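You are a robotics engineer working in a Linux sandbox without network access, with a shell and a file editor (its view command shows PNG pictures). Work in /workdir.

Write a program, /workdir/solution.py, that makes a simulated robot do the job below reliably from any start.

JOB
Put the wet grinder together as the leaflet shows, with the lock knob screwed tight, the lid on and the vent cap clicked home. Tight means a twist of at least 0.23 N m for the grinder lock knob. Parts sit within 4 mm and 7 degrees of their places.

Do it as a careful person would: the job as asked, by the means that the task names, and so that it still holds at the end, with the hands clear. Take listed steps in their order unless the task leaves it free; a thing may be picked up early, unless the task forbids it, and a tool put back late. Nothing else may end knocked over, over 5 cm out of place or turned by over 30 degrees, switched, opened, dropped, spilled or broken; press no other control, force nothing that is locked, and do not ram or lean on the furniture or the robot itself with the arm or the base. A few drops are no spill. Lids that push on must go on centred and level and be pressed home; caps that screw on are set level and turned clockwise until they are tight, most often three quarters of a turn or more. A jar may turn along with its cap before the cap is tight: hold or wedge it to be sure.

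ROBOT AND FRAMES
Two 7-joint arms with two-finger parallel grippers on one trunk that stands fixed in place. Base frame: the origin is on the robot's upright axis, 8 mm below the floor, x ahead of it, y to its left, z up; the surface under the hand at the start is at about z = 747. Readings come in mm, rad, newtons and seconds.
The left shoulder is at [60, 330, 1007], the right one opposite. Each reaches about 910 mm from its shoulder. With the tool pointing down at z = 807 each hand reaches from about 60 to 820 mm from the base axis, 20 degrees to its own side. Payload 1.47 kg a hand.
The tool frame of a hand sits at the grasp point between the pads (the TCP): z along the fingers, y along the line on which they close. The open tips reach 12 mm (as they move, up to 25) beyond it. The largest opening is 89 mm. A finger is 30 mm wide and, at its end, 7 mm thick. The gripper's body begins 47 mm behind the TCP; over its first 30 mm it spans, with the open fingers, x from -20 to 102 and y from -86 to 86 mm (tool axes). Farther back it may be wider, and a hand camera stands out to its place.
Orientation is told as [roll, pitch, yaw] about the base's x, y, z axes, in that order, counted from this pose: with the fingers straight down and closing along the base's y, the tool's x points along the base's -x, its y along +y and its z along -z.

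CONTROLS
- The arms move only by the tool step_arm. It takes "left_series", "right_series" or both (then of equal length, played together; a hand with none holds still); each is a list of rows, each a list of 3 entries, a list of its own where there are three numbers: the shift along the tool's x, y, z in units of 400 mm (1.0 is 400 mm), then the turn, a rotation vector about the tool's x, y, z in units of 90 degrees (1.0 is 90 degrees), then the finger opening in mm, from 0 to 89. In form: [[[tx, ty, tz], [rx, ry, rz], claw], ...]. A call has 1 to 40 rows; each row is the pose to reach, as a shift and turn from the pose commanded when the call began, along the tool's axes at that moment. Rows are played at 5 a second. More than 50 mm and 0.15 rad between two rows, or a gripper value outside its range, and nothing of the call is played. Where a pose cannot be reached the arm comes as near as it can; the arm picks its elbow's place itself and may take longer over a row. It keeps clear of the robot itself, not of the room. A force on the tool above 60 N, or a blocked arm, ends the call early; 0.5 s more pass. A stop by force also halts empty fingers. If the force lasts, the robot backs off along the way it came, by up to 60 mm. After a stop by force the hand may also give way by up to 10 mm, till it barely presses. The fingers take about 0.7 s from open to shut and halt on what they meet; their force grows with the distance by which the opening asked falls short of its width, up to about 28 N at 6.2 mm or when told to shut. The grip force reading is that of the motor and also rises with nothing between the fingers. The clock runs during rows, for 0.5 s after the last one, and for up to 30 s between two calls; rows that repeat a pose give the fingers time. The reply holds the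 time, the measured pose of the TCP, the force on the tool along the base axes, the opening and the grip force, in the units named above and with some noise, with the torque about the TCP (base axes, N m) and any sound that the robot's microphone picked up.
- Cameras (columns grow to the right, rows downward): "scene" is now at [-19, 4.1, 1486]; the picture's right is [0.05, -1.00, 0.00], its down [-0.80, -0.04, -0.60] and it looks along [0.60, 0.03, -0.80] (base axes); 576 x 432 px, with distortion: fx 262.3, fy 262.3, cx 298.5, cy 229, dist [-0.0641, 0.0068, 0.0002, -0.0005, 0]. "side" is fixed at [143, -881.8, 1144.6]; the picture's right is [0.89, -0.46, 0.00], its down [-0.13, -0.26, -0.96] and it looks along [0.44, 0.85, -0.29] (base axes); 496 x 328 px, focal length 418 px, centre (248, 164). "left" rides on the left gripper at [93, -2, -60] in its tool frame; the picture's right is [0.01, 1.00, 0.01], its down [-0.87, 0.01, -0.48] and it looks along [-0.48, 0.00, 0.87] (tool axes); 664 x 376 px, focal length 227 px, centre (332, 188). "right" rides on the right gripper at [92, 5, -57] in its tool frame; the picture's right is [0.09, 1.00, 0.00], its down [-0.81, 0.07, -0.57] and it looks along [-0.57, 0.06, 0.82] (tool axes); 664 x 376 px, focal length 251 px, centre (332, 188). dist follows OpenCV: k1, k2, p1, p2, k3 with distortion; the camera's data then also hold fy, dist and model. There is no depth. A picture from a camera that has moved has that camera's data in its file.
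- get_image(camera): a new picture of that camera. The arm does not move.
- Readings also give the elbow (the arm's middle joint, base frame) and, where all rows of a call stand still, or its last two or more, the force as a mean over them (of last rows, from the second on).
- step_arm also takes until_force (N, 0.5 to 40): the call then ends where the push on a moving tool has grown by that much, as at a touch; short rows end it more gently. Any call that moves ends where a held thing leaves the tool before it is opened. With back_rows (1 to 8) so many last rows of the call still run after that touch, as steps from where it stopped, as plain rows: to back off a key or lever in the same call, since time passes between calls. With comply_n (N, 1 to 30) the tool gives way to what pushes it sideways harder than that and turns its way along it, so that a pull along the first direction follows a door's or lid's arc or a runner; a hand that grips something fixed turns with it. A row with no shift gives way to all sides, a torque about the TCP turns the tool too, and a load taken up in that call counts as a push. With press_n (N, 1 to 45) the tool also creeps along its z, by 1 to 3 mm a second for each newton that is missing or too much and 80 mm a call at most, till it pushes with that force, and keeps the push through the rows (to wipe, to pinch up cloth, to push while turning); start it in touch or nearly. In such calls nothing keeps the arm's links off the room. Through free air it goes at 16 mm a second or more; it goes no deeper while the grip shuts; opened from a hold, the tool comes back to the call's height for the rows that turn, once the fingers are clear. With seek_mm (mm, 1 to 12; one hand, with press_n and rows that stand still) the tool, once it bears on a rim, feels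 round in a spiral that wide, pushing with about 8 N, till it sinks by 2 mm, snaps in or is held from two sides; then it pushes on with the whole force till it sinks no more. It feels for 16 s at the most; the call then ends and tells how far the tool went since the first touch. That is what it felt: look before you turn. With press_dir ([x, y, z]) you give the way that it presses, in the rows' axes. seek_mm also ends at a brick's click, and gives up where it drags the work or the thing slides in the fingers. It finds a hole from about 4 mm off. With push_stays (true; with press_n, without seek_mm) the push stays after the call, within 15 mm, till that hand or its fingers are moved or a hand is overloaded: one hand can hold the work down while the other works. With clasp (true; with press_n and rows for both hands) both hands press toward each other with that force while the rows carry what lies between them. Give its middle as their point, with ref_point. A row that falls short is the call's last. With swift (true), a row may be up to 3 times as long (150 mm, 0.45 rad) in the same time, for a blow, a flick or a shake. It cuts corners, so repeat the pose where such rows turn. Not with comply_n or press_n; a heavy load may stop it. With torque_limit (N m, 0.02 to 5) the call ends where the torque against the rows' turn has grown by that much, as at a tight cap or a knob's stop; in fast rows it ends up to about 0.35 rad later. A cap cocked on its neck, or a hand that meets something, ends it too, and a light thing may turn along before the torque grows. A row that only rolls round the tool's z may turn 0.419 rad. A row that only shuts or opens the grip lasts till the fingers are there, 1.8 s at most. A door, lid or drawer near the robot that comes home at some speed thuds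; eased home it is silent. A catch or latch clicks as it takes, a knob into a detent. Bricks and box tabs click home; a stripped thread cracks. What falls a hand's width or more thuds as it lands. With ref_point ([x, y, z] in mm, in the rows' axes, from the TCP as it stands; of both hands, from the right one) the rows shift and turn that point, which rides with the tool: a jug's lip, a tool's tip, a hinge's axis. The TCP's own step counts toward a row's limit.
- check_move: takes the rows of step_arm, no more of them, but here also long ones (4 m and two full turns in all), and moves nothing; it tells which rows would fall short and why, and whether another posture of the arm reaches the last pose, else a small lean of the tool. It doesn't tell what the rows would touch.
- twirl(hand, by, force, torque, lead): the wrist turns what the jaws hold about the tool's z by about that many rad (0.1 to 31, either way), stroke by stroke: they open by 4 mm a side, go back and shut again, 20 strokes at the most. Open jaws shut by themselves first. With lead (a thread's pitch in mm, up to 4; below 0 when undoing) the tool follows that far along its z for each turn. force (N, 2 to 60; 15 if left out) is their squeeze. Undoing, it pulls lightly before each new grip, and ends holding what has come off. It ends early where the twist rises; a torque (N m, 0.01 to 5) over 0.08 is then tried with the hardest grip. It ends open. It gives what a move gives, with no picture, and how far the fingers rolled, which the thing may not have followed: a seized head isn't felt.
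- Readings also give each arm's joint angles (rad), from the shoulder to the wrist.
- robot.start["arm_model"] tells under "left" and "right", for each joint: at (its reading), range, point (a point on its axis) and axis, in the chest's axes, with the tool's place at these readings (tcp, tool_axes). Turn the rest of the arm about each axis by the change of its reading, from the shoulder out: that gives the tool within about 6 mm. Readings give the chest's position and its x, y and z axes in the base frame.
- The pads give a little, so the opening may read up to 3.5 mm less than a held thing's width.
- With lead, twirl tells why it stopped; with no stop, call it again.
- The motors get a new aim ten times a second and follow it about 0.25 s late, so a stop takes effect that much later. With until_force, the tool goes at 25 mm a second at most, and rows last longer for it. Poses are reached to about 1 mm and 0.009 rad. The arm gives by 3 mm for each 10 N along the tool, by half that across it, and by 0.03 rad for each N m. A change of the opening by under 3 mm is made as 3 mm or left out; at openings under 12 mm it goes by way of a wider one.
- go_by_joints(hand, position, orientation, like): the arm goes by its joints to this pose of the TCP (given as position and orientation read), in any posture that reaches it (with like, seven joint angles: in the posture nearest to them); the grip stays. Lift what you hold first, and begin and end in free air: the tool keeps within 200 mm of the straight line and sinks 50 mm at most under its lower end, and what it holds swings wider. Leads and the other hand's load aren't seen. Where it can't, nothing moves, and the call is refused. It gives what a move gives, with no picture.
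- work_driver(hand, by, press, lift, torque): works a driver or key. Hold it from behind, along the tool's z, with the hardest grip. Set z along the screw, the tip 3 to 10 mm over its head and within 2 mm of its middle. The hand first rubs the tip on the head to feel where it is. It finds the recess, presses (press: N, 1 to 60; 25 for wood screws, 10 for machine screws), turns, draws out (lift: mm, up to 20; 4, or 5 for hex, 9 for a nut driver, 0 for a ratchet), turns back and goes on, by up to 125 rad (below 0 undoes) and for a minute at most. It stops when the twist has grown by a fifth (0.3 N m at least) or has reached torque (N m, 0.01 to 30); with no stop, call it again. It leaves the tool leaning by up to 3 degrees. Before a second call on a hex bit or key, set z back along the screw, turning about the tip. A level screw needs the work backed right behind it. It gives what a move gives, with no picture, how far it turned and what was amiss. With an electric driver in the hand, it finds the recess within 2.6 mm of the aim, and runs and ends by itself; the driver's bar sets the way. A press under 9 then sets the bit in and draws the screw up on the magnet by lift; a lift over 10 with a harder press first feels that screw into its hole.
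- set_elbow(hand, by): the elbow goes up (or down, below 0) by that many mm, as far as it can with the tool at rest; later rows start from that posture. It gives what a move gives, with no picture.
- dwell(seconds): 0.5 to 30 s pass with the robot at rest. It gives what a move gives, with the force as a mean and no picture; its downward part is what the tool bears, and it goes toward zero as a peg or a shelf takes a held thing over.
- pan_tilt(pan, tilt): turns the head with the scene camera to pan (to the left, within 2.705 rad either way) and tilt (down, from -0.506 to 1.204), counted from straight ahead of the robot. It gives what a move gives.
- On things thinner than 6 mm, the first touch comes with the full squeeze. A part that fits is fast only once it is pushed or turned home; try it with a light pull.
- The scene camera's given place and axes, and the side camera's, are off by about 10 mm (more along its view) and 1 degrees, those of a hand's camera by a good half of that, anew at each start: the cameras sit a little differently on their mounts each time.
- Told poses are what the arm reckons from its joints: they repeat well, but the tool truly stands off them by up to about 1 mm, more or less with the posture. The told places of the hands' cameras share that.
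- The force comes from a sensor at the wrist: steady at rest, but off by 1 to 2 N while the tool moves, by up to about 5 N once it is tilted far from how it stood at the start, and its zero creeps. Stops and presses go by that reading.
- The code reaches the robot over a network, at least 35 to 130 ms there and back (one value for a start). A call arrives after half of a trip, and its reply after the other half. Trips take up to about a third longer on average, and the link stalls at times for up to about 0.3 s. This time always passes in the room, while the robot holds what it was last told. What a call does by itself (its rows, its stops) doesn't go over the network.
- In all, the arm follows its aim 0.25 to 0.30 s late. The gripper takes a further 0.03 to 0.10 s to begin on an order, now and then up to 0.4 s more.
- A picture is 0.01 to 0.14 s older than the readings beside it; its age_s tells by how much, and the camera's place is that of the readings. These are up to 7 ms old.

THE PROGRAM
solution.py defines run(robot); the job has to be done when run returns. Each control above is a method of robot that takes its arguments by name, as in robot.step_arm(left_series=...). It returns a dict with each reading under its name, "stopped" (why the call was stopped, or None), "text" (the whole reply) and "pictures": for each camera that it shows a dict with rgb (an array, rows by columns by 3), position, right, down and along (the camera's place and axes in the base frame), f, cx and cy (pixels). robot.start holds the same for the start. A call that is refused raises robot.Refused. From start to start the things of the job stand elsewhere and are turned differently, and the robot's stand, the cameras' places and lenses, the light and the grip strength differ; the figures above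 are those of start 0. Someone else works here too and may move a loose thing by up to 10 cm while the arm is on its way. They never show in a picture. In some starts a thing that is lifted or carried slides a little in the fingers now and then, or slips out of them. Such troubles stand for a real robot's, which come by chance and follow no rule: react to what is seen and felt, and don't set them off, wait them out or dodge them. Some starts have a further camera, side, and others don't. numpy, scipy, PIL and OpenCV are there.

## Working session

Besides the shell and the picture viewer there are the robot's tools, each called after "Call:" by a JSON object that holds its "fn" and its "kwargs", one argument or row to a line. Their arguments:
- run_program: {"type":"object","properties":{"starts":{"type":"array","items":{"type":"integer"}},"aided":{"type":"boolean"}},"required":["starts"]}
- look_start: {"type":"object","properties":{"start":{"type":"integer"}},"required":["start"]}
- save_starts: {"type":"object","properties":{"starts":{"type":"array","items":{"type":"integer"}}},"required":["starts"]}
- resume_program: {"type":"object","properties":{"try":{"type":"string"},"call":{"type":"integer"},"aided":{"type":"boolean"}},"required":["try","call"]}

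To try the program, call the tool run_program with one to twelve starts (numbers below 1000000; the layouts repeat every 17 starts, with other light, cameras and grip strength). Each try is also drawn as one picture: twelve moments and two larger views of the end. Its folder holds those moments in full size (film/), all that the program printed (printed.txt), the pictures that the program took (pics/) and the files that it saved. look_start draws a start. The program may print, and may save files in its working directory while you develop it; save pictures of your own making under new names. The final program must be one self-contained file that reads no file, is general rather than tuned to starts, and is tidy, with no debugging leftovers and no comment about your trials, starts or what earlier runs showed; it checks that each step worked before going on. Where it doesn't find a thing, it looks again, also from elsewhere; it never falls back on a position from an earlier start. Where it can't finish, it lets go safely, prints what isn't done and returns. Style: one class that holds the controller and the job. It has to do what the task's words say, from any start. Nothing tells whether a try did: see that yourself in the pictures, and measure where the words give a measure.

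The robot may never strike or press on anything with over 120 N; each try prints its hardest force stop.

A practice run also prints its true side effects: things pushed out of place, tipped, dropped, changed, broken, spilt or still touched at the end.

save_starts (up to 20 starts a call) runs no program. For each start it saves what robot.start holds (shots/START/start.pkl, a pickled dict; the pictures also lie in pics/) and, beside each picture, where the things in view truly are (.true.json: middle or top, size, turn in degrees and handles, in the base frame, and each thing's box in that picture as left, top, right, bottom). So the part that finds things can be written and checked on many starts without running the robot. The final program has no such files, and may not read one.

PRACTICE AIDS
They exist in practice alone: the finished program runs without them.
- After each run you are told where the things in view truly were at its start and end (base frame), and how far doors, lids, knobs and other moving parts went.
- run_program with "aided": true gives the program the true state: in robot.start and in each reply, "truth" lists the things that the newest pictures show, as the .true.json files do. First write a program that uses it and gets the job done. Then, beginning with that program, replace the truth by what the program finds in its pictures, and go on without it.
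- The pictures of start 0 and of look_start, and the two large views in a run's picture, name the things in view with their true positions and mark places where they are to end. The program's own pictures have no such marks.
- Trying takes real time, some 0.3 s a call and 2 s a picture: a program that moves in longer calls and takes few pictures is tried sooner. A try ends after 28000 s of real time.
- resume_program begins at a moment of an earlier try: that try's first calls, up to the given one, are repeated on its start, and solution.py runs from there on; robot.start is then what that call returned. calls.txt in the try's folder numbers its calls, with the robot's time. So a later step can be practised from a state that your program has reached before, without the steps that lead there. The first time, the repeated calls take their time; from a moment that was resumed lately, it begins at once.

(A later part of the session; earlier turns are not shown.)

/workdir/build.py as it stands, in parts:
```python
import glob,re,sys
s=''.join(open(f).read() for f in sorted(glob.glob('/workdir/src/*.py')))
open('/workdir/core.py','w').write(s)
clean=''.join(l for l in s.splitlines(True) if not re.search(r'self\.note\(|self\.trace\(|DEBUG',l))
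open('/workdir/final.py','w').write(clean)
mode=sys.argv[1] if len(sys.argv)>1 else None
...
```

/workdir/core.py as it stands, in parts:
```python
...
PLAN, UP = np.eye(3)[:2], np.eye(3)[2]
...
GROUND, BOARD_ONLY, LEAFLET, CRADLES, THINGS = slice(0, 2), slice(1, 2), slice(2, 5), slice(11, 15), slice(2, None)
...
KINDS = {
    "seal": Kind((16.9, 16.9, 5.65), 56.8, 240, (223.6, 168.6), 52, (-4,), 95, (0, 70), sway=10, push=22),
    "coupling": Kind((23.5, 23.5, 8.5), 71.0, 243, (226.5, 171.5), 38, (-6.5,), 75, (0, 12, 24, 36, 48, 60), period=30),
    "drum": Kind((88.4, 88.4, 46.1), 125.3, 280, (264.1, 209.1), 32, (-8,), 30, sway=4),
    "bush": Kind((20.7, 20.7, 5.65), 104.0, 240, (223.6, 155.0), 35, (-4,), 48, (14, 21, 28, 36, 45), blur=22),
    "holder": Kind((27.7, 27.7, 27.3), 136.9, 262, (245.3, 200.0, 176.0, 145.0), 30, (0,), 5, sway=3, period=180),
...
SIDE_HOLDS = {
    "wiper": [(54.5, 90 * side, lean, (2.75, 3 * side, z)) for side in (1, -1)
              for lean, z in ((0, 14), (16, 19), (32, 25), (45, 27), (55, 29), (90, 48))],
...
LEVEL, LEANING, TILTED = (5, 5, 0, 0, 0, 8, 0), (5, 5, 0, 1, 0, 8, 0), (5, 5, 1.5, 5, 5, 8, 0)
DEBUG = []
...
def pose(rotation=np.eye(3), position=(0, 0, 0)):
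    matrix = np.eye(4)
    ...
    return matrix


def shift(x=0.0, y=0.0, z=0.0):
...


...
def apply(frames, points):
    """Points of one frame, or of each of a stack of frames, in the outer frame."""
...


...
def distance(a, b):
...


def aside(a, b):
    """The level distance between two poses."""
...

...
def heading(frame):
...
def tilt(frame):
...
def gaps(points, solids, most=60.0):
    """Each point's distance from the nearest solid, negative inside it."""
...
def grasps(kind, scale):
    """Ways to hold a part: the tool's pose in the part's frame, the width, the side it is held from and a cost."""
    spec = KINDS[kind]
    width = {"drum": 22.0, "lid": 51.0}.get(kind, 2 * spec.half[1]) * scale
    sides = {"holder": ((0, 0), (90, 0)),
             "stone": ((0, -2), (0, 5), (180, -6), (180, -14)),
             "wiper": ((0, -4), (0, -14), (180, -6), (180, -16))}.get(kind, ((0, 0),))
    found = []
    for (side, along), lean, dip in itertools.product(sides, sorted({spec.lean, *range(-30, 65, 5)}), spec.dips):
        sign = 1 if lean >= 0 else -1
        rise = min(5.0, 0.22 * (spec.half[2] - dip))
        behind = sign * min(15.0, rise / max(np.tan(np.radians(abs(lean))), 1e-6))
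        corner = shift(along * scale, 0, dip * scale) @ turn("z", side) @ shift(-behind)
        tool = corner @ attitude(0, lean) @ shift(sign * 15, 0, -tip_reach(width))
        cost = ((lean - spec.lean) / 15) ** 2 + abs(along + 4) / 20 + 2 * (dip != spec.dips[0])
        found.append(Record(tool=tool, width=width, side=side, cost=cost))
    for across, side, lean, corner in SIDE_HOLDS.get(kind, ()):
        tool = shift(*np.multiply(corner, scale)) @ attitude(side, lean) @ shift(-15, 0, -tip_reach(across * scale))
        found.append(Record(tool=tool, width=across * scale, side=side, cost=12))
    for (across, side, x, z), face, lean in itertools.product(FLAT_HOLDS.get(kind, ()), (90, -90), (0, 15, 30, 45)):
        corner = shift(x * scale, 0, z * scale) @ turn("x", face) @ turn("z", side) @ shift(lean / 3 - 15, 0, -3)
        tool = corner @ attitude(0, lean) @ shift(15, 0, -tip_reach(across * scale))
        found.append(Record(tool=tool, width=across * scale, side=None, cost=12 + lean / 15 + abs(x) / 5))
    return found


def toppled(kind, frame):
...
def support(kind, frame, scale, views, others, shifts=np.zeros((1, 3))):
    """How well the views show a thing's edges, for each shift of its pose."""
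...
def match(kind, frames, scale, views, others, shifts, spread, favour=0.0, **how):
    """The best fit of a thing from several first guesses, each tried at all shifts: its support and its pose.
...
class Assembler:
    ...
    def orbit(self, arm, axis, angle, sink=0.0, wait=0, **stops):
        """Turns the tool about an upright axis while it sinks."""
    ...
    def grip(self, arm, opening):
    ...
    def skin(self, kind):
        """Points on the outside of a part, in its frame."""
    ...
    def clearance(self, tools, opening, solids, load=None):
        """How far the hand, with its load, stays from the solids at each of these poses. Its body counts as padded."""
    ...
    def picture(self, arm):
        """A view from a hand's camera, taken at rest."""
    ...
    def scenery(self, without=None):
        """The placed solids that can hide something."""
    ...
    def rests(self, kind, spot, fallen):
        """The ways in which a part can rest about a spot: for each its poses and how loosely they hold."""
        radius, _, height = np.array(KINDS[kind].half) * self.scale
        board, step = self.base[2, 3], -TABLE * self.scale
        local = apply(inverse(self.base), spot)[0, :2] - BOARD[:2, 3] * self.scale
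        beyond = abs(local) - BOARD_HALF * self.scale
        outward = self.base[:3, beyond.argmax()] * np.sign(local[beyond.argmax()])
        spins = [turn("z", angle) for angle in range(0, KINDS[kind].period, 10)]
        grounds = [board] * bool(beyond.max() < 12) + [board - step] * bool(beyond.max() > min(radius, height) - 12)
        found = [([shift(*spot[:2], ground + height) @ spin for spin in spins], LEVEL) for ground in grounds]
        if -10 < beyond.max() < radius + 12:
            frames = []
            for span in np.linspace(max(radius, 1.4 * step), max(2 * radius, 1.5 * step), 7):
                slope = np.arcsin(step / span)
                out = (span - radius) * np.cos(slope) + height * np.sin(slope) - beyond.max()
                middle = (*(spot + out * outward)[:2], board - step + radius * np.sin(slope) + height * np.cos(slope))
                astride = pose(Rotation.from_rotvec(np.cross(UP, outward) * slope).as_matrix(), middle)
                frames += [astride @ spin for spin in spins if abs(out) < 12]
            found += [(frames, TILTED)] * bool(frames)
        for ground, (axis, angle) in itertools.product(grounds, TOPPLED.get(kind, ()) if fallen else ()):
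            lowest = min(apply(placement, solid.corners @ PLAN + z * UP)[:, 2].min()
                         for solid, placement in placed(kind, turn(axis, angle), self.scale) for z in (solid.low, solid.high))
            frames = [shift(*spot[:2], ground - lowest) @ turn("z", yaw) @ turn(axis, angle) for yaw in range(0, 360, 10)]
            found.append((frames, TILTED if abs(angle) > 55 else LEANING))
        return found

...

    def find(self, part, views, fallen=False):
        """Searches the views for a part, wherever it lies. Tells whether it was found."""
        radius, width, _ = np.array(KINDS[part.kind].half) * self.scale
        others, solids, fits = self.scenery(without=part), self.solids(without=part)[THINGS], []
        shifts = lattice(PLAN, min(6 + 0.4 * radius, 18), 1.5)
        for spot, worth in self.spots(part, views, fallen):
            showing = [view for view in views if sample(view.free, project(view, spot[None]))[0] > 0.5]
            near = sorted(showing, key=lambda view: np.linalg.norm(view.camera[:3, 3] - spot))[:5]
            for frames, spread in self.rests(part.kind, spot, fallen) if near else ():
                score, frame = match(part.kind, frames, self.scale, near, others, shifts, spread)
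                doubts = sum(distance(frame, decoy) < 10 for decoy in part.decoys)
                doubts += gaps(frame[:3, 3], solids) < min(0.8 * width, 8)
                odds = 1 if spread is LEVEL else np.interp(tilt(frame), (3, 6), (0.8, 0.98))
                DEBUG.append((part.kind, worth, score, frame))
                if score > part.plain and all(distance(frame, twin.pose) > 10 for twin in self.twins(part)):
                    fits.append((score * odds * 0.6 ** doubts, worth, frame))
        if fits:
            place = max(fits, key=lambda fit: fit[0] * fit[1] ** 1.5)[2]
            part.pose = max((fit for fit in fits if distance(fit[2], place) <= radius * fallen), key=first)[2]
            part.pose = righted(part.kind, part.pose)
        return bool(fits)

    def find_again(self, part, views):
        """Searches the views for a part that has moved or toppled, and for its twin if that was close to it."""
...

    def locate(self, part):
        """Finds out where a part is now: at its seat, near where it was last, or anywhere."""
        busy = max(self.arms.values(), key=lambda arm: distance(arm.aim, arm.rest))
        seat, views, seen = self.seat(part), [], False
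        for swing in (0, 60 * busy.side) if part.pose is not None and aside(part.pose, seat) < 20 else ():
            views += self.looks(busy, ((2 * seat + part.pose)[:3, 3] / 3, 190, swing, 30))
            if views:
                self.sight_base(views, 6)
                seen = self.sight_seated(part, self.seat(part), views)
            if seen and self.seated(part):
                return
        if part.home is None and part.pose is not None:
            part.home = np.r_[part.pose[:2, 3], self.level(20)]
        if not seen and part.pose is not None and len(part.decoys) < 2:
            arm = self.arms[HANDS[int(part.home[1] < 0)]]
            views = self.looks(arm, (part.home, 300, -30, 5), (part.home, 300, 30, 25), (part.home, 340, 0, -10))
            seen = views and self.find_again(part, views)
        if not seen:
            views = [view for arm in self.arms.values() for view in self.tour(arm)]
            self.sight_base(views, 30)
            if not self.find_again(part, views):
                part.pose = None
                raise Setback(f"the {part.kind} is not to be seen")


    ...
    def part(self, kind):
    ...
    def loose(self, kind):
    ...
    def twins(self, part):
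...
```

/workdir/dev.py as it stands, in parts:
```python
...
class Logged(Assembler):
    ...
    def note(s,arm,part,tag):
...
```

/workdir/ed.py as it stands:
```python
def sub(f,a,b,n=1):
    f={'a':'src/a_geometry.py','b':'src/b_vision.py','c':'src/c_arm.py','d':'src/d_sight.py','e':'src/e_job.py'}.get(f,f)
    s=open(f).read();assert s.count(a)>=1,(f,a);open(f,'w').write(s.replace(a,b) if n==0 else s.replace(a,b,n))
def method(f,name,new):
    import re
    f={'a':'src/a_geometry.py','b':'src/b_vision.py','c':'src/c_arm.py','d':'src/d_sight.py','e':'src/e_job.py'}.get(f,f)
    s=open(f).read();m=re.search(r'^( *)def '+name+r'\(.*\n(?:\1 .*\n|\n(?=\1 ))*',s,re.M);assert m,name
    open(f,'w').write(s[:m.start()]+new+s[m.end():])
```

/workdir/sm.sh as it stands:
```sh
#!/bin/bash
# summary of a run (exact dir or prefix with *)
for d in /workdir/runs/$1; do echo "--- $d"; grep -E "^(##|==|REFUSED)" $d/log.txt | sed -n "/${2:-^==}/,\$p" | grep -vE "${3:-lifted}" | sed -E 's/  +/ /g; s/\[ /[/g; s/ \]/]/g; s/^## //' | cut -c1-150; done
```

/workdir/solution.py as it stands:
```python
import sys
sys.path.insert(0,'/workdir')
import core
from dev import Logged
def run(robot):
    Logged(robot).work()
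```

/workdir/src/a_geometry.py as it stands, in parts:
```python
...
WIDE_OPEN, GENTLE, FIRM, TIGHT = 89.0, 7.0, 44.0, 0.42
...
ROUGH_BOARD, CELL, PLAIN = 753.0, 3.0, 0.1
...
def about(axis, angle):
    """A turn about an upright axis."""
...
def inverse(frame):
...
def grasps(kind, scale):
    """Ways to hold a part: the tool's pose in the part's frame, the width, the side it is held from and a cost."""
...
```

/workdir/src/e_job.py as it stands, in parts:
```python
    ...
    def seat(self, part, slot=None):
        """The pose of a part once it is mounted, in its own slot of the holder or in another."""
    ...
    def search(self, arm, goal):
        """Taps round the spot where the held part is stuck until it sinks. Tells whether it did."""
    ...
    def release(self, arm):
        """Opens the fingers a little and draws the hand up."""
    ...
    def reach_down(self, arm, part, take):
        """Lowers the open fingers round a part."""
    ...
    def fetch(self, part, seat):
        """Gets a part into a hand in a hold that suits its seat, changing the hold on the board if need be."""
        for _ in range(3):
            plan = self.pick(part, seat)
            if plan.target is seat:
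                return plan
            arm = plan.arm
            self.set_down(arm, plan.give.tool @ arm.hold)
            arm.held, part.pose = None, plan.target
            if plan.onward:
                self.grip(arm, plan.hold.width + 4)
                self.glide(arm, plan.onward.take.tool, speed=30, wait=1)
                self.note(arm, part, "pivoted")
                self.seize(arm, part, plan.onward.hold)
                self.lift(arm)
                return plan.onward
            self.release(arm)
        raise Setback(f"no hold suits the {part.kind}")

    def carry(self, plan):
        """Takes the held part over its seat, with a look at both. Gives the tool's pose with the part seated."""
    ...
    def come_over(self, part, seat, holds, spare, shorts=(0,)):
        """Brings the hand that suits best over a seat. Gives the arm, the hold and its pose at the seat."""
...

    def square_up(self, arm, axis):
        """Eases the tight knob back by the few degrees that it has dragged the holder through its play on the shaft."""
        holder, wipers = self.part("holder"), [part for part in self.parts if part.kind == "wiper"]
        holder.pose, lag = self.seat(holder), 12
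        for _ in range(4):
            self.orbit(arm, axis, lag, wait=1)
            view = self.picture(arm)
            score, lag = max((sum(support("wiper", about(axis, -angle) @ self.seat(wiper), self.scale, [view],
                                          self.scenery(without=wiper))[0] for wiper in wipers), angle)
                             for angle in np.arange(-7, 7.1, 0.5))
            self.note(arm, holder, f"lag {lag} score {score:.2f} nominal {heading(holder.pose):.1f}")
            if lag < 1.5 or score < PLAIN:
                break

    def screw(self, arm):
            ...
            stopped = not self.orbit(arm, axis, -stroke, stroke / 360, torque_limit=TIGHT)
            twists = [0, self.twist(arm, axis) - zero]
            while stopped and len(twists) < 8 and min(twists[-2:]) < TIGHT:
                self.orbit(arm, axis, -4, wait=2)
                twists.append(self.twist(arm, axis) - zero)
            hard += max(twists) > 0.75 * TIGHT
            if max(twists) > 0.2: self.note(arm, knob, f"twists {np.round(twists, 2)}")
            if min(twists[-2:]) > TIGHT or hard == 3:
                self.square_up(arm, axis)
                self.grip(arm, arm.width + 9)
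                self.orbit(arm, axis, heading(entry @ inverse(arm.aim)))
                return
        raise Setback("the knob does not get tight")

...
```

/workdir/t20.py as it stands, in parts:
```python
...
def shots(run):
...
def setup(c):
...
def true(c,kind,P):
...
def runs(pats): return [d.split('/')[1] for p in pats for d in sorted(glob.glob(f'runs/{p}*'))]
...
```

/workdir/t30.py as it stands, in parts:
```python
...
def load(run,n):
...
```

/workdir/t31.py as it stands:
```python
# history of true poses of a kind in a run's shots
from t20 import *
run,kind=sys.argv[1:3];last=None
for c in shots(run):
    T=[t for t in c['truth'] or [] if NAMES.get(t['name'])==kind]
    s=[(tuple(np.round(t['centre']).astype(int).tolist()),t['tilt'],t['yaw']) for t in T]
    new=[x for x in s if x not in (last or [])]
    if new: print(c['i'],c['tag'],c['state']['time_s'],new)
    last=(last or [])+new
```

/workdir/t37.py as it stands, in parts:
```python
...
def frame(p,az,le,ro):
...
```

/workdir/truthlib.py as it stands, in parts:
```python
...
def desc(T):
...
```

```bash
cd /workdir && cat t50.py; for s in 100 32 66 41 24; do ./sm.sh 035_start$s "== .* wiper" "base|seated|sight|lifted|hover|lowered|twists|lag|held [^w]|range" | awk '/== .* keeper/{exit}{print}' | cut -c1-140; done
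```

```text
# offline re-finds: t50.py kindregex runprefix...
from t20 import *
import core,time
def job(a):
    run,k,n=a;S=[c for c in shots(run) if n-2<=c['i']<=n]
    if S[-1]['state']['time_s']-S[0]['state']['time_s']>20: return None
    V=[setup(c) for c in S];A=V[-1][0];views=[v[2] for v in V]
    c=S[-1];L=[p for p in A.loose(k) if p.pose is not None]
    if not L: return None
    aim=np.array(c['position'])+340*np.array(c['along']);p=min(L,key=lambda p:-p.setbacks)
    t=true(c,k,p.pose)
    if not t or np.linalg.norm(t['centre'][:2]-p.pose[:2,3])>150 or np.linalg.norm(aim[:2]-p.pose[:2,3])>140: return None
    p.home=p.pose[:3,3].copy();d=np.linalg.norm(t['centre'][:2]-p.home[:2]);core.DEBUG.clear();t0=time.time()
    ok=A.find_again(p,views);t=true(c,k,p.pose);e=p.pose[:3,3]-t['centre']
    sc=[x[2] for x in core.DEBUG if distance(x[3],p.pose)<6];oth=[x[2]*x[1]**1.5 for x in core.DEBUG if distance(x[3],p.pose)>40];me=[x[2]*x[1]**1.5 for x in core.DEBUG if distance(x[3],p.pose)<6]
    ti=angle_between(p.pose[:3,0],-UP) if k=='stone' else tilt(p.pose)
    bad=not ok or np.linalg.norm(e)>3.2 or min(abs(ti-t['tilt']),abs(180-ti-t['tilt']))>8 or max(oth+[0])>.5*max(me+[0])
    return bad,f"{run} {n} {k} {ok} d{d:.0f} s{max(sc+[0]):.2f} rival {max(oth+[0])/max(me+[1e-6]):.2f} err {e.round(1)} t {ti:.0f}/{t['tilt']} {time.time()-t0:.0f}s"
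J=[]
for run in runs(sys.argv[2:]):
    for l in open(f'runs/{run}/log.txt'):
        m=re.match(r'## (\d+) p(\d+) find.*\] (\w+) ',l[:l.find(' [',l.find(']'))+1]) if ' find' in l else None
        if m and int(m[1])>48 and re.search(sys.argv[1],m[3]) and (run,m[3],int(m[2])) not in J: J.append((run,m[3],int(m[2])))
from multiprocessing import Pool
n=0
for r in Pool(2).imap(job,J):
    if r:
        n+=1
        if r[0] or len(J)<30: print(r[1],flush=True)
print(n,'of',len(J))
--- /workdir/runs/035_start100
== 314 wiper sim 558.6 real 1238 calls 1018
328 SETBACK the wiper is not where it was
338 p44 find w0.63 next[(0.48, 0.41)] wiper 0.44 [-150.9 -194.4 13.3] t 90.6 err [-0.3 0.4 -1.1] tilt 90 yaw -11.4 168.0
338 p44 find w0.53 next[(0.46, 0.47)] wiper 0.41 [-153.7 -126.9 14.4] t 90.9 err [0.3 -0.7 -2.] tilt 90 yaw -7.3 173.0
338 SETBACK there is no hold on the wiper
347 p47 find w0.64 next[(0.48, 0.4)] wiper 0.45 [-151. -194.2 14.4] t 91.4 err [-0.4 0.6 -0.] tilt 90 yaw -11.0 168.0
347 p47 find w0.52 next[(0.46, 0.46)] wiper 0.4 [-153.7 -126.9 15.4] t 90.2 err [0.3 -0.7 -1.] tilt 90 yaw -7.3 173.0
363 p50 held wiper 0.22 [50.1 -34.9 245.1] t 0.2 moved [-0.1 -1.7 -3.5] err [0.8 -1. -2.3] tilt 5 yaw 176.0 -5.0
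== 410 wiper sim 746.6 real 2019 calls 1411
410 STOPOVER wiper 48 [566. -119. 783.7] az -7 lean 31 roll -0 onward False
REFUSED the robot refused a move (it found no way there; nothing moved) {'hand': 'left', 'position': [461.7341074820566, 204.88338163819327,
449 p56 held wiper 0.4 [-48.5 34. 248.4] t 0.2 moved [-0.1 -0.9 -0.7] err [-0.3 -1. -0.] tilt 0 yaw -6.3 174.0
--- /workdir/runs/035_start32
== 295 wiper sim 519.2 real 1092 calls 803
300 SETBACK the wiper is not where it was
310 p43 find w0.39 next[(0.29, 0.43)] wiper 0.36 [-137.1 -192.3 5.] t 90.3 err [1.3 0.2 0.6] tilt 90 yaw -0.5 179.0
310 p43 find w0.29 next[(0.27, 0.36)] wiper 0.43 [-149.3 -126. 14.7] t 92.4 err [1.4 1.1 0.4] tilt 90 yaw -8.7 171.0
310 SETBACK there is no hold on the wiper
319 p46 find w0.38 next[(0.28, 0.41)] wiper 0.41 [-137.3 -192.3 5.4] t 91.1 err [1.1 0.2 1.] tilt 90 yaw -0.3 179.0
319 p46 find w0.29 next[(0.26, 0.41)] wiper 0.41 [-149.3 -126.2 14.5] t 91.9 err [1.4 0.9 0.3] tilt 90 yaw -8.6 171.0
336 p49 held wiper 0.33 [47.3 -35.1 248.5] t 0.6 moved [0.2 1. -0.7] err [-0.5 1.5 2.2] tilt 1 yaw 170.4 -10.0
== 349 wiper sim 655.4 real 1616 calls 936
349 STOPOVER wiper 63 [538.4 -114.1 777.6] az 171 lean 0 roll 2 onward False
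386 p55 held wiper 0.48 [-47.2 34.8 248.2] t 0.4 moved [-0.4 -2.5 -0.4] err [0.3 -1.7 -0.1] tilt 1 yaw -9.1 171.0
--- /workdir/runs/035_start66
== 371 wiper sim 653.3 real 1256 calls 976
376 SETBACK the wiper is not where it was
386 p53 find w0.63 next[(0.49, 0.41)] wiper 0.38 [-142.4 -190.6 8.] t 91.6 err [2.2 0.2 0.9] tilt 90 yaw -0.9 179.0
386 p53 find w0.54 next[(0.43, 0.37)] wiper 0.41 [-150. -125.3 17.9] t 79.2 err [1.5 -0.4 0.9] tilt 79 yaw -2.0 178.0
386 STOPOVER wiper 58 [545.5 -105.6 782.9] az -92 lean 41 roll 1 onward False
REFUSED the robot refused a move (it found no way there; nothing moved) {'hand': 'right', 'position': [748.999366735479, -67.89365527660966,
428 p58 held wiper 0.27 [48.7 -36.1 247.] t 0.1 moved [-0.2 -2.2 -1.1] err [-0.1 -2.2 0.6] tilt 5 yaw 173.9 -6.0
474 p59 held wiper 0.28 [48.6 -36.4 247.8] t 0.3 moved [0. 0.1 0.4] err [-0.1 -1.4 0.4] tilt 5 yaw 174.0 -6.0
== 520 wiper sim 896.4 real 2188 calls 1692
520 STOPOVER wiper 63 [539.2 -179.2 768.1] az 179 lean 0 roll 2 onward False
533 SETBACK the fingers missed the wiper
546 p65 find w0.84 next[(0.84, 0.16)] wiper 0.41 [-145.7 -185. 8.8] t 90.2 err [1.3 -1.1 1.7] tilt 90 yaw -0.6 179.0
546 STOPOVER wiper 63 [537.9 -173.1 769.1] az 179 lean 2 roll 0 onward False
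581 SETBACK the wiper slipped out of the fingers
595 p72 find w0.85 next[(0.85, 0.15)] wiper 0.41 [-227.2 172.1 12.6] t 104.5 err [-0.7 1.3 5.5] tilt 90 yaw -61.6 117.0
595 STOPOVER wiper 58 [499.5 192.6 773.2] az -152 lean -15 roll -2 onward False
628 p77 held wiper 0.35 [-48.5 34.8 249.1] t 0.2 moved [-0. -0.1 0.6] err [-0.2 0.5 -2.3] tilt 2 yaw -7.3 173.0
--- /workdir/runs/035_start41
== 277 wiper sim 467.6 real 905 calls 672
299 p41 held wiper 0.15 [48.9 -0.9 247.3] t 0.1 moved [-0.1 0. 0.1] err [-0. -2.4 1.2] tilt 4 yaw 168.7 -11.0
299 SETBACK the wiper sits askew in the fingers
317 p44 find w0.44 next[(0.44, 0.19)] wiper 0.44 [-153.9 -116.8 31.5] t 0.0 err [-0. -0.7 1.3] tilt 0 yaw -20.1 160.0
317 p44 find w0.28 next[(0.28, 0.44)] wiper 0.46 [-153. -84.2 31.5] t 0.0 err [-0.3 -0.3 0.3] tilt 1 yaw -11.6 168.0
334 p47 held wiper 0.33 [49.8 -1. 248.1] t 0.1 moved [1.2 -0.2 0.6] err [1. -0.7 1.1] tilt 1 yaw 168.9 -11.0
== 349 wiper sim 611.1 real 1165 calls 845
367 p51 held wiper 0.4 [-82.3 0.8 247.9] t 0.2 moved [-0.1 0. -0.1] err [0.5 -0.6 0.9] tilt 0 yaw -12.2 168.0
--- /workdir/runs/035_start24
== 327 wiper sim 556.9 real 1228 calls 972
332 SETBACK the wiper is not where it was
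342 p43 find w0.62 next[(0.62, 0.3)] wiper 0.31 [-153.3 -79.9 31.6] t 0.0 err [0.3 3.3 0.1] tilt 7 yaw -10.8 169.0
342 p43 find w0.50 next[(0.5, 0.24)] wiper 0.3 [-153.1 -107. 28.9] t 30.0 err [0.9 -0.6 1.4] tilt 30 yaw -11.0 169.0
358 p46 held wiper 0.36 [-49. -32.5 245.5] t 0.6 moved [0.2 1. -2.4] err [0.2 0.4 -1.8] tilt 0 yaw -12.4 167.0
== 371 wiper sim 655.2 real 1469 calls 1077
389 p50 held wiper 0.31 [49.6 -0.5 246.8] t 0.1 moved [1.2 -0.3 -0.6] err [-1.4 0.9 4.6] tilt 5 yaw 167.7 -12.0
```

```bash
cd /workdir && cat > t55.py <<'E'
# offline wiper re-finds, both twins: t55.py runprefix...
from t20 import *
import core,time
def job(a):
    run,n=a;S=[c for c in shots(run) if n-2<=c['i']<=n]
    if S[-1]['state']['time_s']-S[0]['state']['time_s']>20: return []
    V=[setup(c) for c in S];A=V[-1][0];views=[v[2] for v in V]
    c=S[-1];L=[p for p in A.loose('wiper') if p.pose is not None]
    if not L: return []
    for p in A.parts: p.__dict__.setdefault('home',None)
    p=min(L,key=lambda p:-p.setbacks);p.home=p.pose[:3,3].copy();t=true(c,'wiper',p.pose)
    if not t or np.linalg.norm(t['centre'][:2]-p.pose[:2,3])>120: return []
    old={id(q):q.pose for q in L};core.DEBUG.clear();A.find_again(p,views);out=[]
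    for q in L:
        if q.pose is None: out.append((2,f'{run} {n} lost'));continue
        if q.pose is old[id(q)]: continue
        t=true(c,'wiper',q.pose);e=q.pose[:3,3]-t['centre'];dt=abs(tilt(q.pose)-t['tilt']);dy=abs((heading(q.pose)-t['yaw'])%360-180)
        sc=max([x[2] for x in core.DEBUG if distance(x[3],q.pose)<.01]+[0])
        out.append((int(abs(e[2])>2.2 or np.linalg.norm(e)>4 or dt>(3 if t['tilt']>10 else 9))+int(np.linalg.norm(e)>8 or dy>15 or dt>18),f"{run} {n} s{sc:.2f} err {e.round(1)} t {tilt(q.pose):.0f}/{t['tilt']} dyaw {dy:.0f} z {t['centre'][2]-A.base[2,3]:.1f}"))
    return out
J=[]
for run in runs(sys.argv[1:]):
    for l in open(f'runs/{run}/log.txt'):
        m=re.match(r'## (\d+) p(\d+) find.*\] wiper ',l)
        if m and int(m[1])>48 and (run,int(m[2])) not in J: J.append((run,int(m[2])))
from multiprocessing import Pool
N=[0,0,0]
for R_ in Pool(2).imap(job,J):
    for r in R_:
        N[r[0]]+=1
        if r[0]: print(r[0],r[1],flush=True)
print(N,len(J))
E
python - <<'E'
from ed import *
sub('d','''            found.append((frames, TILTED if abs(angle) > 55 else LEANING))
''','''            found += [(frames, TILTED if abs(angle) > 55 else LEANING)] + [(frames, LEVEL)] * (abs(angle) == 90)
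''')
sub('d','''                doubts = sum(distance(frame, decoy) < 10 for decoy in part.decoys)
                doubts += gaps(frame[:3, 3], solids) < min(0.8 * width, 8)
                odds = 1 if spread is LEVEL else np.interp(tilt(frame), (3, 6), (0.8, 0.98))
''','')
sub('d','''fits.append((score * odds * 0.6 ** doubts, worth, frame))''','''fits.append((score * self.odds(part, frame, spread), worth, frame))''')
sub('d','''        radius, width, _ = np.array(KINDS[part.kind].half) * self.scale
        others, solids, fits = self.scenery(without=part), self.solids(without=part)[THINGS], []
''','''        radius, others, fits = KINDS[part.kind].half[0] * self.scale, self.scenery(without=part), []
''')
sub('d','''    def find(self, part, views, fallen=False):''','''    def odds(self, part, frame, spread):
        """How likely a pose of a part is in itself: less so where it was sought in vain, overlaps or lacks a prop."""
        things = self.solids(without=part)[THINGS]
        doubts = sum(distance(frame, decoy) < 10 for decoy in part.decoys)
        doubts += sum(aside(frame, twin.pose) < 18 for twin in self.twins(part))
        doubts += gaps(frame[:3, 3], things) < min(0.8 * KINDS[part.kind].half[1], 8)
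        if spread is TILTED and toppled(part.kind, frame):
            doubts += 0.35 * (gaps(apply(frame, 0.8 * self.skin(part.kind)) - 6 * UP, things).min() > 0)
        return 0.6 ** doubts * (1 if spread is LEVEL else np.interp(tilt(frame), (3, 6), (0.8, 0.98)))

    def find(self, part, views, fallen=False):''')
sub('a','shift(lean / 3 - 15, 0, -3)','shift(lean / 3 - 15, 0, -4.5)')
sub('a','(2.75, 3 * side, z)','(2.75, 4 * side, z)')
E
python build.py; OMP_NUM_THREADS=1 timeout 570 python t55.py 035 028 029 031 032
```

```text
2 035_start49 47 s0.23 err [ 0.7 -7.6  2.6] t 105/79 dyaw 3 z 15.7
2 035_start49 50 s0.19 err [-7.9  7.  20.8] t 40/90 dyaw 90 z 5.7
```

```bash
cd /workdir && cat > t56.py <<'E'
from t20 import *
import core,time
run=sys.argv[1]
for n in map(int,sys.argv[2:]):
    S=[c for c in shots(run) if n-2<=c['i']<=n]
    V=[setup(c) for c in S];A=V[-1][0];views=[v[2] for v in V]
    c=S[-1];L=[p for p in A.loose('wiper') if p.pose is not None]
    print([(t['centre'],t['tilt']) for t in c['truth'] if 'wiper' in t['name']])
    p=min(L,key=lambda p:-p.setbacks);p.home=p.pose[:3,3].copy()
    sp=A.spots
    def spots(*a):
        r=sp(*a);print([(s[:2].round().tolist(),round(float(w),2)) for s,w in r]);core.DEBUG.clear();return r
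    A.spots=spots;t0=time.time();A.find_again(p,views);print(time.time()-t0)
    for d in sorted(core.DEBUG,key=lambda d:-d[2])[:12]: print(round(d[1],2),round(d[2],2),d[3][:3,3].round(1),round(tilt(d[3])),round(heading(d[3])))
E
OMP_NUM_THREADS=1 python t56.py 035_start49 50; uptime
```

```text
[([543.0, -111.0, 760.0], 79), ([543.0, -179.0, 750.0], 90)]
[([545.0, -183.0], 0.55), ([542.0, -156.0], 0.3)]
[([539.0, -171.0], 0.38), ([551.0, -117.0], 0.23), ([536.0, -198.0], 0.19), ([542.0, -144.0], 0.15)]
77.53976249694824
0.38 0.44 [ 542.4 -180.7  750. ] 91 3
0.19 0.43 [ 542.7 -180.7  749.9] 91 3
0.38 0.43 [ 542.9 -180.6  750.8] 92 3
0.19 0.43 [ 543.1 -180.6  750.6] 92 3
0.19 0.42 [ 543.4 -180.6  750. ] 90 3
0.38 0.42 [ 543.4 -180.6  750. ] 90 3
0.19 0.41 [ 542.7 -180.5  751. ] 90 3
0.38 0.41 [ 542.6 -180.5  751.4] 87 4
0.23 0.39 [ 544.6 -112.3  759.6] 81 -7
0.38 0.35 [ 544.4 -180.4  746.7] 91 -86
0.19 0.35 [ 544.4 -180.4  746.7] 91 -86
0.23 0.34 [ 544.5 -112.1  760.5] 97 -6
 17:34:13 up 19:58,  0 users,  load average: 1.77, 2.74, 1.79
```

```bash
cd /workdir && cat >> t56.py <<'E'
    q=A.twins(p)[0];print(desc(p.pose),desc(q.pose),p.plain,q.plain,[d[:3,3].round() for d in p.decoys],[d[:3,3].round() for d in q.decoys])
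    for d in sorted(core.DEBUG,key=lambda d:-d[2]*d[1]**1.5):
        if distance(d[3],p.pose)>10 and d[2]>.18: print(round(d[1],2),round(d[2],2),d[3][:3,3].round(1),round(tilt(d[3])),round(heading(d[3])),A.odds(q,d[3],core.TILTED))
E
OMP_NUM_THREADS=1 python t56.py 035_start49 50 | tail -n +17 | head -24
```

```text
[ 543.7 -180.6  750. ] az 26 lean -0 roll 90 [ 535.1 -172.   770.8] az -87 lean 0 roll 40 0.19 0.19 [] [array([540., -83., 776.])]
0.38 0.3 [ 528.1 -181.4  750. ] 90 -177 0.3528
0.38 0.19 [ 535.1 -172.   770.8] 40 93 0.588
0.38 0.19 [ 530.4 -171.7  773.5] 29 93 0.588
0.23 0.39 [ 544.6 -112.3  759.6] 81 -7 0.588
0.23 0.34 [ 544.5 -112.1  760.5] 97 -6 0.588
0.23 0.33 [ 545.1 -112.4  756. ] 88 -7 0.588
0.23 0.25 [ 546.1 -108.3  750.7] 84 -97 0.588
0.23 0.25 [ 547.  -112.4  750. ] 90 -5 0.588
0.23 0.24 [ 546.7 -112.6  759.4] 80 -179 0.588
0.23 0.23 [ 545.1 -111.8  758.2] 103 -7 0.588
0.19 0.31 [ 528.1 -181.3  750.9] 91 -178 0.3528
0.23 0.22 [ 544.8 -108.2  750. ] 90 -100 0.588
0.19 0.3 [ 528.1 -181.4  750. ] 90 -177 0.3528
0.15 0.19 [ 544.  -163.9  746.2] 91 92 0.3528
```

```bash
cd /workdir && python - <<'E'
from ed import *
method('d','odds','''    def odds(self, part, frame, spread):
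        """How likely a pose of a part is in itself: less so where it was sought in vain, overlaps or lacks a prop."""
        things, fallen = self.solids(without=part)[THINGS], toppled(part.kind, frame)
        doubts = sum(distance(frame, decoy) < 10 for decoy in part.decoys)
        doubts += sum(aside(frame, twin.pose) < (25 if fallen else 15) for twin in self.twins(part))
        doubts += gaps(frame[:3, 3], things) < (-2 if fallen else min(0.8 * KINDS[part.kind].half[1], 8))
        if fallen and spread is TILTED:
            doubts += 0.35 * (gaps(apply(frame, 0.8 * self.skin(part.kind)) - 6 * UP, things).min() > 0)
        return 0.6 ** doubts * (1 if spread is LEVEL else np.interp(tilt(frame), (3, 6), (0.8, 0.98)))
''')
method('e','square_up','''    def square_up(self):
        """Centres the holder, which the knob drags through its play on the shaft, by closing in on a wiper."""
        holder = self.part("holder")
        holder.pose = self.seat(holder)
        wipers = [part for part in self.parts if part.kind == "wiper"]
        wiper = min(wipers, key=lambda part: part.pose[0, 3])
        holds = [hold for hold in grasps("wiper", self.scale) if hold.side in (0, 180)]
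        arm, hold, give = self.come_over(wiper, self.seat(wiper), holds, 22, (0, 4))
        self.reach_down(arm, wiper, shift(z=give.short) @ give.tool)
        self.note(arm, holder, f"lag before nominal {heading(holder.pose):.1f}")
        self.grip(arm, hold.width + 1)
        self.note(arm, holder, f"lag after nominal {heading(holder.pose):.1f}")
        self.release(arm)
''')
sub('e','''                self.square_up(arm, axis)
''','''                self.orbit(arm, axis, 3, wait=1)
''')
sub('e','''            self.release(arm)
        if part.kind == "vent" or''','''            self.release(arm)
        if part.kind == "knob":
            self.square_up()
        if part.kind == "vent" or''')
E
python build.py; (OMP_NUM_THREADS=1 nohup python t55.py 035 028 029 031 032 > o1.txt 2>&1 &) ; cat > t57.py <<'E'
from t30 import *
for run in runs(['028','035_start10[3-7]']):
    m=re.search(r'== (\d+) vent',open(f'runs/{run}/log.txt').read())
    if not m: continue
    A=load(run,int(m[1]));A.travel=A.grip=A.release=lambda *a:None
    A.reach_down=lambda arm,p,T:print(run,arm.name,desc(T),(inverse(A.seat(p))@T@shift(0,0,25))[:3,3].round(),A.clearance(T,34,A.solids(without=p)).round(1))
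    try: A.square_up()
    except Setback as e: print(run,e)
E
OMP_NUM_THREADS=1 python t57.py
```

```text
028_start1 right [690.1 -15.3 924.8] az -3 lean 15 roll 0 [-5. -0. 12.] [4.8]
028_start11 right [569.2  68.1 916.3] az 2 lean 10 roll 0 [-4.  0. 11.] [7.]
028_start12 right [522.9  56.8 915.3] az 6 lean 10 roll 0 [-4.  0. 11.] [6.8]
028_start13 right [607.6  66.3 922.6] az 9 lean 10 roll 0 [-4. -0. 10.] [6.6]
028_start16 right [595.7  89.7 923.1] az -5 lean 10 roll 0 [-4. -0. 11.] [6.9]
028_start3 right [596.8  47.5 910.8] az -1 lean 10 roll 0 [-4. -0. 11.] [6.9]
028_start4 right [561.1  14.8 909.7] az 5 lean 10 roll 0 [-4.  0. 11.] [6.8]
028_start5 right [634.7  -0.6 928.1] az 10 lean 10 roll 0 [-4.  0. 11.] [7.]
028_start6 right [553.   41.9 911.8] az 8 lean 10 roll 0 [-4. -0. 11.] [7.1]
028_start8 right [596.3  42.9 922.1] az -7 lean 15 roll 0 [-5. -0. 12.] [4.6]
035_start103 right [690.  -15.3 925.4] az -3 lean 15 roll 0 [-5. -0. 12.] [4.8]
035_start104 left [557.5  68.1 913.3] az 4 lean 10 roll 0 [-4.  0. 10.] [7.1]
035_start105 right [599.2  46.3 914. ] az -2 lean 10 roll 0 [-4. -0. 11.] [6.9]
035_start106 right [560.7  14.2 911.6] az 5 lean 10 roll 0 [-4. -0. 10.] [7.1]
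035_start107 right [634.2  -1.  926.6] az 10 lean 10 roll 0 [-4. -0. 11.] [6.9]
```

```bash
cd /workdir && grep -h "== .* knob" runs/035_start32/log.txt runs/035_start104/log.txt; grep -c REFUSED runs/035_start32/log.txt runs/035_start104/log.txt; wc -l runs/035_start32/calls.txt runs/035_start104/calls.txt; tail -1 runs/035_start32/log.txt | cut -c1-20;  tail -1 runs/035_start104/log.txt | cut -c1-20; sleep 500; cat o1.txt
```

```text
== 490 knob sim 862.4 real 1956 calls 1261
== 448 knob sim 718.2 real 1589 calls 1290
runs/035_start32/log.txt:0
runs/035_start104/log.txt:0
  756 runs/035_start32/calls.txt
  677 runs/035_start104/calls.txt
 1433 total
756 1289.5 go_by r [
677 1125.9 go_by r [
```

```bash
cd /workdir && grep -h "== .* wiper" runs/035_start49/log.txt; grep -n REFUSED runs/035_start49/log.txt | cut -c1-30; python build.py multi "{32:('035_start32',490,15),104:('035_start104',448,15),49:('035_start49',319,9)}"; cat solution.py
```

```text
== 319 wiper sim 573.9 real 1118 calls 851
== 443 wiper sim 859.6 real 1866 calls 1156
import sys
sys.path.insert(0,'/workdir')
import core
from dev import Logged
def run(robot):
    import dev
    run,n,steps={32:('035_start32',490,15),104:('035_start104',448,15),49:('035_start49',319,9)}[dev.START]
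    core.STEPS=core.STEPS[:steps]
    Logged(robot).resume(run,n).work()
```

Call:
{"fn": "resume_program", "kwargs": {
  "try": "035_start32",
  "call": 490,
  "aided": true
}}

```text
start 32: the program ran to its end; ended at 1309 s after 269 calls; force stops 0; side effects: none; picture: runs/036_start32/film.png
truly, at the start (base frame, mm): blue shaft seal middle [521.0, 341.0, 750.0], turned 158.0 degrees; black drive coupling middle [511.0, 200.0, 752.0], turned 130.0 degrees; steel grinder drum middle [772.0, 288.0, 790.0], turned 80.0 degrees; red thrust bush middle [453.0, 145.0, 750.0], turned -162.0 degrees; white stone holder middle [447.0, 62.0, 771.0], turned 152.0 degrees; roller stone middle [561.0, 112.0, 775.0], turned -7.0 degrees; blue batter wiper middle [539.0, -83.0, 776.0], turned 180.0 degrees; roller stone middle [549.0, 22.0, 775.0], turned 173.0 degrees; blue batter wiper middle [538.0, -143.0, 776.0], turned 159.0 degrees; yellow keeper disc middle [409.0, -323.0, 749.0], turned -6.0 degrees; pressure spring middle [686.0, -248.0, 754.0], turned 11.0 degrees; brass spring collar middle [639.0, -221.0, 749.0], turned 89.0 degrees; clear grinder lid middle [653.0, -410.0, 766.0], turned -108.0 degrees; grinder lock knob middle [491.0, -287.0, 756.0], turned -162.0 degrees; white vent cap middle [486.0, -195.0, 751.0], turned -79.0 degrees; wet grinder base middle [702.0, -52.0, 854.0], turned -97.0 degrees
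truly, at the end (base frame, mm): blue shaft seal middle [709.0, -5.0, 802.0], turned -156.0 degrees; black drive coupling middle [708.0, -5.0, 816.0], turned -68.0 degrees; steel grinder drum middle [709.0, -5.0, 871.0], turned 16.0 degrees; red thrust bush middle [708.0, -6.0, 849.0], turned -48.0 degrees; white stone holder middle [708.0, -5.0, 882.0], turned 78.0 degrees; roller stone middle [700.0, -51.0, 875.0], turned -8.0 degrees; blue batter wiper middle [660.0, 4.0, 878.0], turned 172.0 degrees; roller stone middle [717.0, 40.0, 875.0], turned 170.0 degrees; blue batter wiper middle [756.0, -16.0, 878.0], turned -12.0 degrees; yellow keeper disc middle [709.0, -5.0, 914.0], turned -120.0 degrees; pressure spring middle [709.0, -6.0, 930.0], turned -60.0 degrees; brass spring collar middle [708.0, -6.0, 946.0], turned 2.0 degrees; clear grinder lid middle [709.0, -6.0, 931.0], turned -112.0 degrees; grinder lock knob middle [708.0, -5.0, 963.0], turned -84.0 degrees; white vent cap middle [690.0, -151.0, 883.0], turned -41.0 degrees
The grinder is put together.
```

```bash
cd /workdir && grep -B8 -A6 "lag before" runs/036_start32/log.txt | cut -c1-160; cat o1.txt; python t31.py 036_start32 holder | tail -8
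```

```text
664 1166.7 step_ r [700.   -6.9 987. ] az 24 lean 28 roll 0 F [-0.1, 0.3, 0.1] [-0.06, -0.01, -0.03] o 50.2 0.0   
665 1168.1 step_ r [ 699.8   -7.5 1007.7] az 24 lean 28 roll 0 F [-0.5, -0.1, -0.1] [0.02, -0.08, -0.02] o 50.2 0.1 {'until_force': 6}  
666 1169.2 step_ r [ 700.1   -7.5 1037.3] az 24 lean 28 roll 0 F [-0.2, 0.2, 0.0] [-0.03, -0.03, -0.02] o 50.2 0.1   
667 1172.5 go_by r [ 330.1 -499.5 1090.6] az -30 lean 20 roll -0 F [-0.2, 0.1, -0.1] [-0.03, -0.03, -0.01] o 50.2 0.1   
668 1175.6 go_by l [ 649.4    4.7 1002.3] az -7 lean 15 roll 0 F [-1.1, -0.4, -0.8] [0.06, -0.19, 0.01] o 88.8 0.0   
669 1177.9 step_ l [ 649.5    3.9 1002.6] az -7 lean 15 roll 0 F [-1.1, -0.5, -0.7] [0.06, -0.2, 0.0] o 34.0 0.1   
670 1181.9 step_ l [649.2   3.9 919.2] az -7 lean 15 roll 0 F [-1.0, -0.3, -0.6] [0.05, -0.18, 0.0] o 34.0 0.1 {'until_force': 3}  
671 1182.9 step_ l [649.3   3.5 915. ] az -7 lean 15 roll 0 F [-1.2, -0.5, -0.6] [0.07, -0.21, 0.01] o 34.0 0.1 {'until_force': 3}  
## 671 holder lag before nominal 82.8 [  0.    0.  136.9] err [0.6 1.1 1.7] tilt 0 yaw 77.0
672 1184.3 step_ l [649.3   3.5 915. ] az -7 lean 15 roll 0 F [-1.1, -0.4, -0.6] [0.07, -0.2, 0.01] o 11.9 0.2   
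## 672 holder lag after nominal 82.8 [  0.    0.  136.9] err [0.6 1.1 1.7] tilt 0 yaw 77.0
673 1185.6 step_ l [649.3   3.5 915. ] az -7 lean 15 roll 0 F [-1.1, -0.5, -0.4] [0.06, -0.19, 0.01] o 18.8 0.0   
674 1187.0 step_ l [649.1   4.1 935.6] az -7 lean 15 roll 0 F [-1.0, -0.4, -0.7] [0.05, -0.19, 0.0] o 18.8 0.0 {'until_force': 6}  
675 1188.8 step_ l [ 649.2    3.6 1014.9] az -7 lean 15 roll 0 F [-1.0, -0.6, -0.7] [0.09, -0.19, 0.0] o 18.8 0.2   
676 1189.9 step_ l [ 648.9    3.7 1037.9] az -7 lean 15 roll 0 F [-1.0, -0.4, -0.6] [0.05, -0.18, -0.01] o 18.8 0.1   
1 028_start15 48 s0.36 err [ 0.6 -2.  -5.4] t 90/90 dyaw 2 z 11.1
1 028_start7 53 s0.37 err [ 1.7  4.3 -0.8] t 0/7 dyaw 1 z 33.9
1 028_start7 56 s0.34 err [ 1.7  4.1 -0.8] t 0/7 dyaw 0 z 33.9
1 032_start24 90 s0.30 err [ 0.6 -0.7  2.6] t 30/30 dyaw 0 z 27.7
1 032_start24 95 s0.30 err [ 0.6 -0.8  2.6] t 30/30 dyaw 0 z 27.7
2 032_start31 93 s0.26 err [  2.3  -0.3 -10.1] t 97/106 dyaw 0 z 15.3
1 032_start32 87 s0.40 err [ 0.6 -0.2  1.2] t 93/90 dyaw 0 z 14.8
2 032_start33 86 lost
[90, 6, 2] 69
0 knob 867.7 [((708, -5, 882), 0, 81.0)]
3 knob 1194.7 [((708, -5, 882), 0, 77.0)]
12 lid 1304.6 [((708, -5, 882), 0, 78.0)]
```

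```bash
cd /workdir && python - <<'E'
from ed import *
method('e','square_up','''    def square_up(self):
        """Centres the holder, which the knob drags through its play on the shaft, by turning the keeper that bears on it."""
        keeper = self.part("keeper")
        arm, hold, give = self.come_over(keeper, shift(z=2) @ self.seat(keeper), grasps("keeper", self.scale), 8)
        self.reach_down(arm, keeper, give.tool)
        self.grip(arm, hold.width - 10)
        for _ in range(4):
            lag = self.sight_lag(self.picture(arm))
            self.note(arm, self.part("holder"), f"lag {lag} nominal {heading(self.base) + 90:.1f}")
            self.note(arm, self.part("knob"), "lag")
            if abs(lag) < 1 or not self.orbit(arm, self.base[:3, 3], lag, wait=1, torque_limit=2 * TIGHT):
                break
        self.release(arm)
''')
sub('d','''    def locate(self, part):''','''    def sight_lag(self, view):
        """How far clockwise the holder stands from square with the grinder, as its wipers show; 0 where they don't."""
        holder, wipers = self.part("holder"), [part for part in self.parts if part.kind == "wiper"]
        holder.pose, lags, scores = self.seat(holder), np.arange(-7, 7.1, 0.5), 0
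        for wiper in wipers:
            frames, others = [about(self.base[:3, 3], -lag) @ self.seat(wiper) for lag in lags], self.scenery(without=wiper)
            scores += np.concatenate([support("wiper", frame, self.scale, [view], others) for frame in frames])
        return lags[scores.argmax()] if scores.max() > 2 * PLAIN else 0

    def locate(self, part):''')
E
python build.py multi "{32:('035_start32',490,15),104:('035_start104',448,15),49:('035_start49',319,9)}"; sed -i 's/A.travel=A.grip=A.release=lambda \*a:None/A.travel=A.grip=A.release=A.picture=lambda *a:None;A.sight_lag=lambda v:0/; s/A.clearance(T,34/A.clearance(T,63/' t57.py; OMP_NUM_THREADS=1 python t57.py
```

```text
028_start1 right [745.3 -18.4 950.7] az -3 lean 45 roll 0 [ -0. -11.   6.] [4.8]
028_start11 right [621.7  69.9 942.7] az 2 lean 40 roll 0 [ -0. -11.   5.] [5.5]
028_start12 right [576.4  62.2 942. ] az 6 lean 40 roll 0 [ -0. -11.   5.] [4.7]
028_start13 right [659.8  74.9 948.6] az 9 lean 35 roll 0 [ -0. -11.   5.] [6.]
028_start16 right [648.8  84.8 949.7] az -5 lean 40 roll -0 [  0. -11.   5.] [5.2]
028_start3 right [649.6  46.1 937.2] az -1 lean 40 roll -0 [  0. -11.   5.] [5.5]
028_start4 right [614.9  19.5 936.1] az 5 lean 35 roll -0 [  0. -11.   4.] [4.7]
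028_start5 right [688.6   7.8 954.6] az 25 lean 35 roll 0 [  3. -11.   4.] [4.1]
028_start6 right [606.4  49.3 938.1] az 8 lean 35 roll 0 [ -0. -11.   4.] [4.8]
028_start8 right [651.9  35.7 948.2] az -7 lean 45 roll 0 [ -0. -11.   6.] [4.5]
035_start103 right [745.1 -18.6 951.2] az -3 lean 45 roll 0 [ -0. -11.   6.] [5.]
035_start104 left [611.   71.6 939.5] az 4 lean 35 roll -0 [  0. -11.   4.] [5.2]
035_start105 right [652.   44.6 940.4] az -2 lean 40 roll 0 [ -0. -11.   5.] [5.7]
035_start106 right [614.3  19.1 937.9] az 5 lean 35 roll 0 [ -0. -11.   4.] [5.]
035_start107 right [688.3   7.3 953.1] az 25 lean 35 roll 0 [  3. -11.   4.] [4.]
```

Call:
{"fn": "resume_program", "kwargs": {
  "try": "035_start32",
  "call": 490,
  "aided": true
}}

```text
start 32: the program ran to its end; ended at 1291 s after 262 calls; force stops 0; side effects: none; picture: runs/037_start32/film.png
truly, at the start (base frame, mm): blue shaft seal middle [521.0, 341.0, 750.0], turned 158.0 degrees; black drive coupling middle [511.0, 200.0, 752.0], turned 130.0 degrees; steel grinder drum middle [772.0, 288.0, 790.0], turned 80.0 degrees; red thrust bush middle [453.0, 145.0, 750.0], turned -162.0 degrees; white stone holder middle [447.0, 62.0, 771.0], turned 152.0 degrees; roller stone middle [561.0, 112.0, 775.0], turned -7.0 degrees; blue batter wiper middle [539.0, -83.0, 776.0], turned 180.0 degrees; roller stone middle [549.0, 22.0, 775.0], turned 173.0 degrees; blue batter wiper middle [538.0, -143.0, 776.0], turned 159.0 degrees; yellow keeper disc middle [409.0, -323.0, 749.0], turned -6.0 degrees; pressure spring middle [686.0, -248.0, 754.0], turned 11.0 degrees; brass spring collar middle [639.0, -221.0, 749.0], turned 89.0 degrees; clear grinder lid middle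 [653.0, -410.0, 766.0], turned -108.0 degrees; grinder lock knob middle [491.0, -287.0, 756.0], turned -162.0 degrees; white vent cap middle [486.0, -195.0, 751.0], turned -79.0 degrees; wet grinder base middle [702.0, -52.0, 854.0], turned -97.0 degrees
truly, at the end (base frame, mm): steel grinder drum middle [708.0, -5.0, 871.0], turned 20.0 degrees; white stone holder middle [708.0, -5.0, 882.0], turned 83.0 degrees; roller stone middle [704.0, -51.0, 875.0], turned -4.0 degrees; blue batter wiper middle [659.0, 0.0, 878.0], turned 174.0 degrees; roller stone middle [714.0, 41.0, 874.0], turned 170.0 degrees; blue batter wiper middle [757.0, -10.0, 878.0], turned -7.0 degrees; yellow keeper disc middle [709.0, -5.0, 915.0], turned -114.0 degrees; pressure spring middle [709.0, -6.0, 930.0], turned -53.0 degrees; clear grinder lid middle [708.0, -6.0, 931.0], turned -116.0 degrees; grinder lock knob middle [708.0, -5.0, 963.0], turned -74.0 degrees; white vent cap middle [690.0, -151.0, 883.0], turned -105.0 degrees
The grinder is put together.
```

```bash
cd /workdir && d=$(ls -d runs/*_start32 | tail -1); echo $d; grep -B2 -A4 " lag " $d/log.txt | cut -c1-150
```

```text
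runs/037_start32
663 1170.2 step_ r [700.1  -2.7 939.3] az -7 lean 50 roll -0 F [-0.7, 0.0, 0.3] [-0.01, -0.03, 0.01] o 62.4 0.0 {'until_force': 3}  
664 1171.6 step_ r [700.   -2.3 939.5] az -7 lean 50 roll -0 F [-1.2, 0.9, 0.3] [0.08, -0.09, 0.07] o 54.1 23.8   
## 666 holder lag 3.5 nominal 82.8 [  0.    0.  136.9] err [0.5 1.1 1.7] tilt 0 yaw 79.0
## 666 knob lag [  0.1   0.9 226.3] err [ 0.7  2.  10.8] tilt 0 yaw -79.0
667 1174.0 step_ r [699.9  -2.4 939.4] az -6 lean 50 roll -0 F [-1.8, 0.3, 0.7] [-0.01, -0.04, 0.19] o 54.1 24.6 {'torque_limit': 0.84} stopped in row
668 1175.4 step_ r [699.9  -2.2 939.4] az -7 lean 50 roll -0 F [-0.8, -0.1, 0.0] [0.0, -0.08, 0.02] o 60.7 0.1   
669 1176.8 step_ r [699.9  -2.  959.7] az -7 lean 50 roll -0 F [-0.6, -0.1, -0.3] [-0.01, -0.08, 0.01] o 60.7 0.2 {'until_force': 6}  
670 1178.6 step_ r [ 699.6   -2.2 1040.2] az -7 lean 50 roll -0 F [-0.5, -0.3, -0.5] [0.02, -0.1, 0.03] o 60.7 0.0   
```

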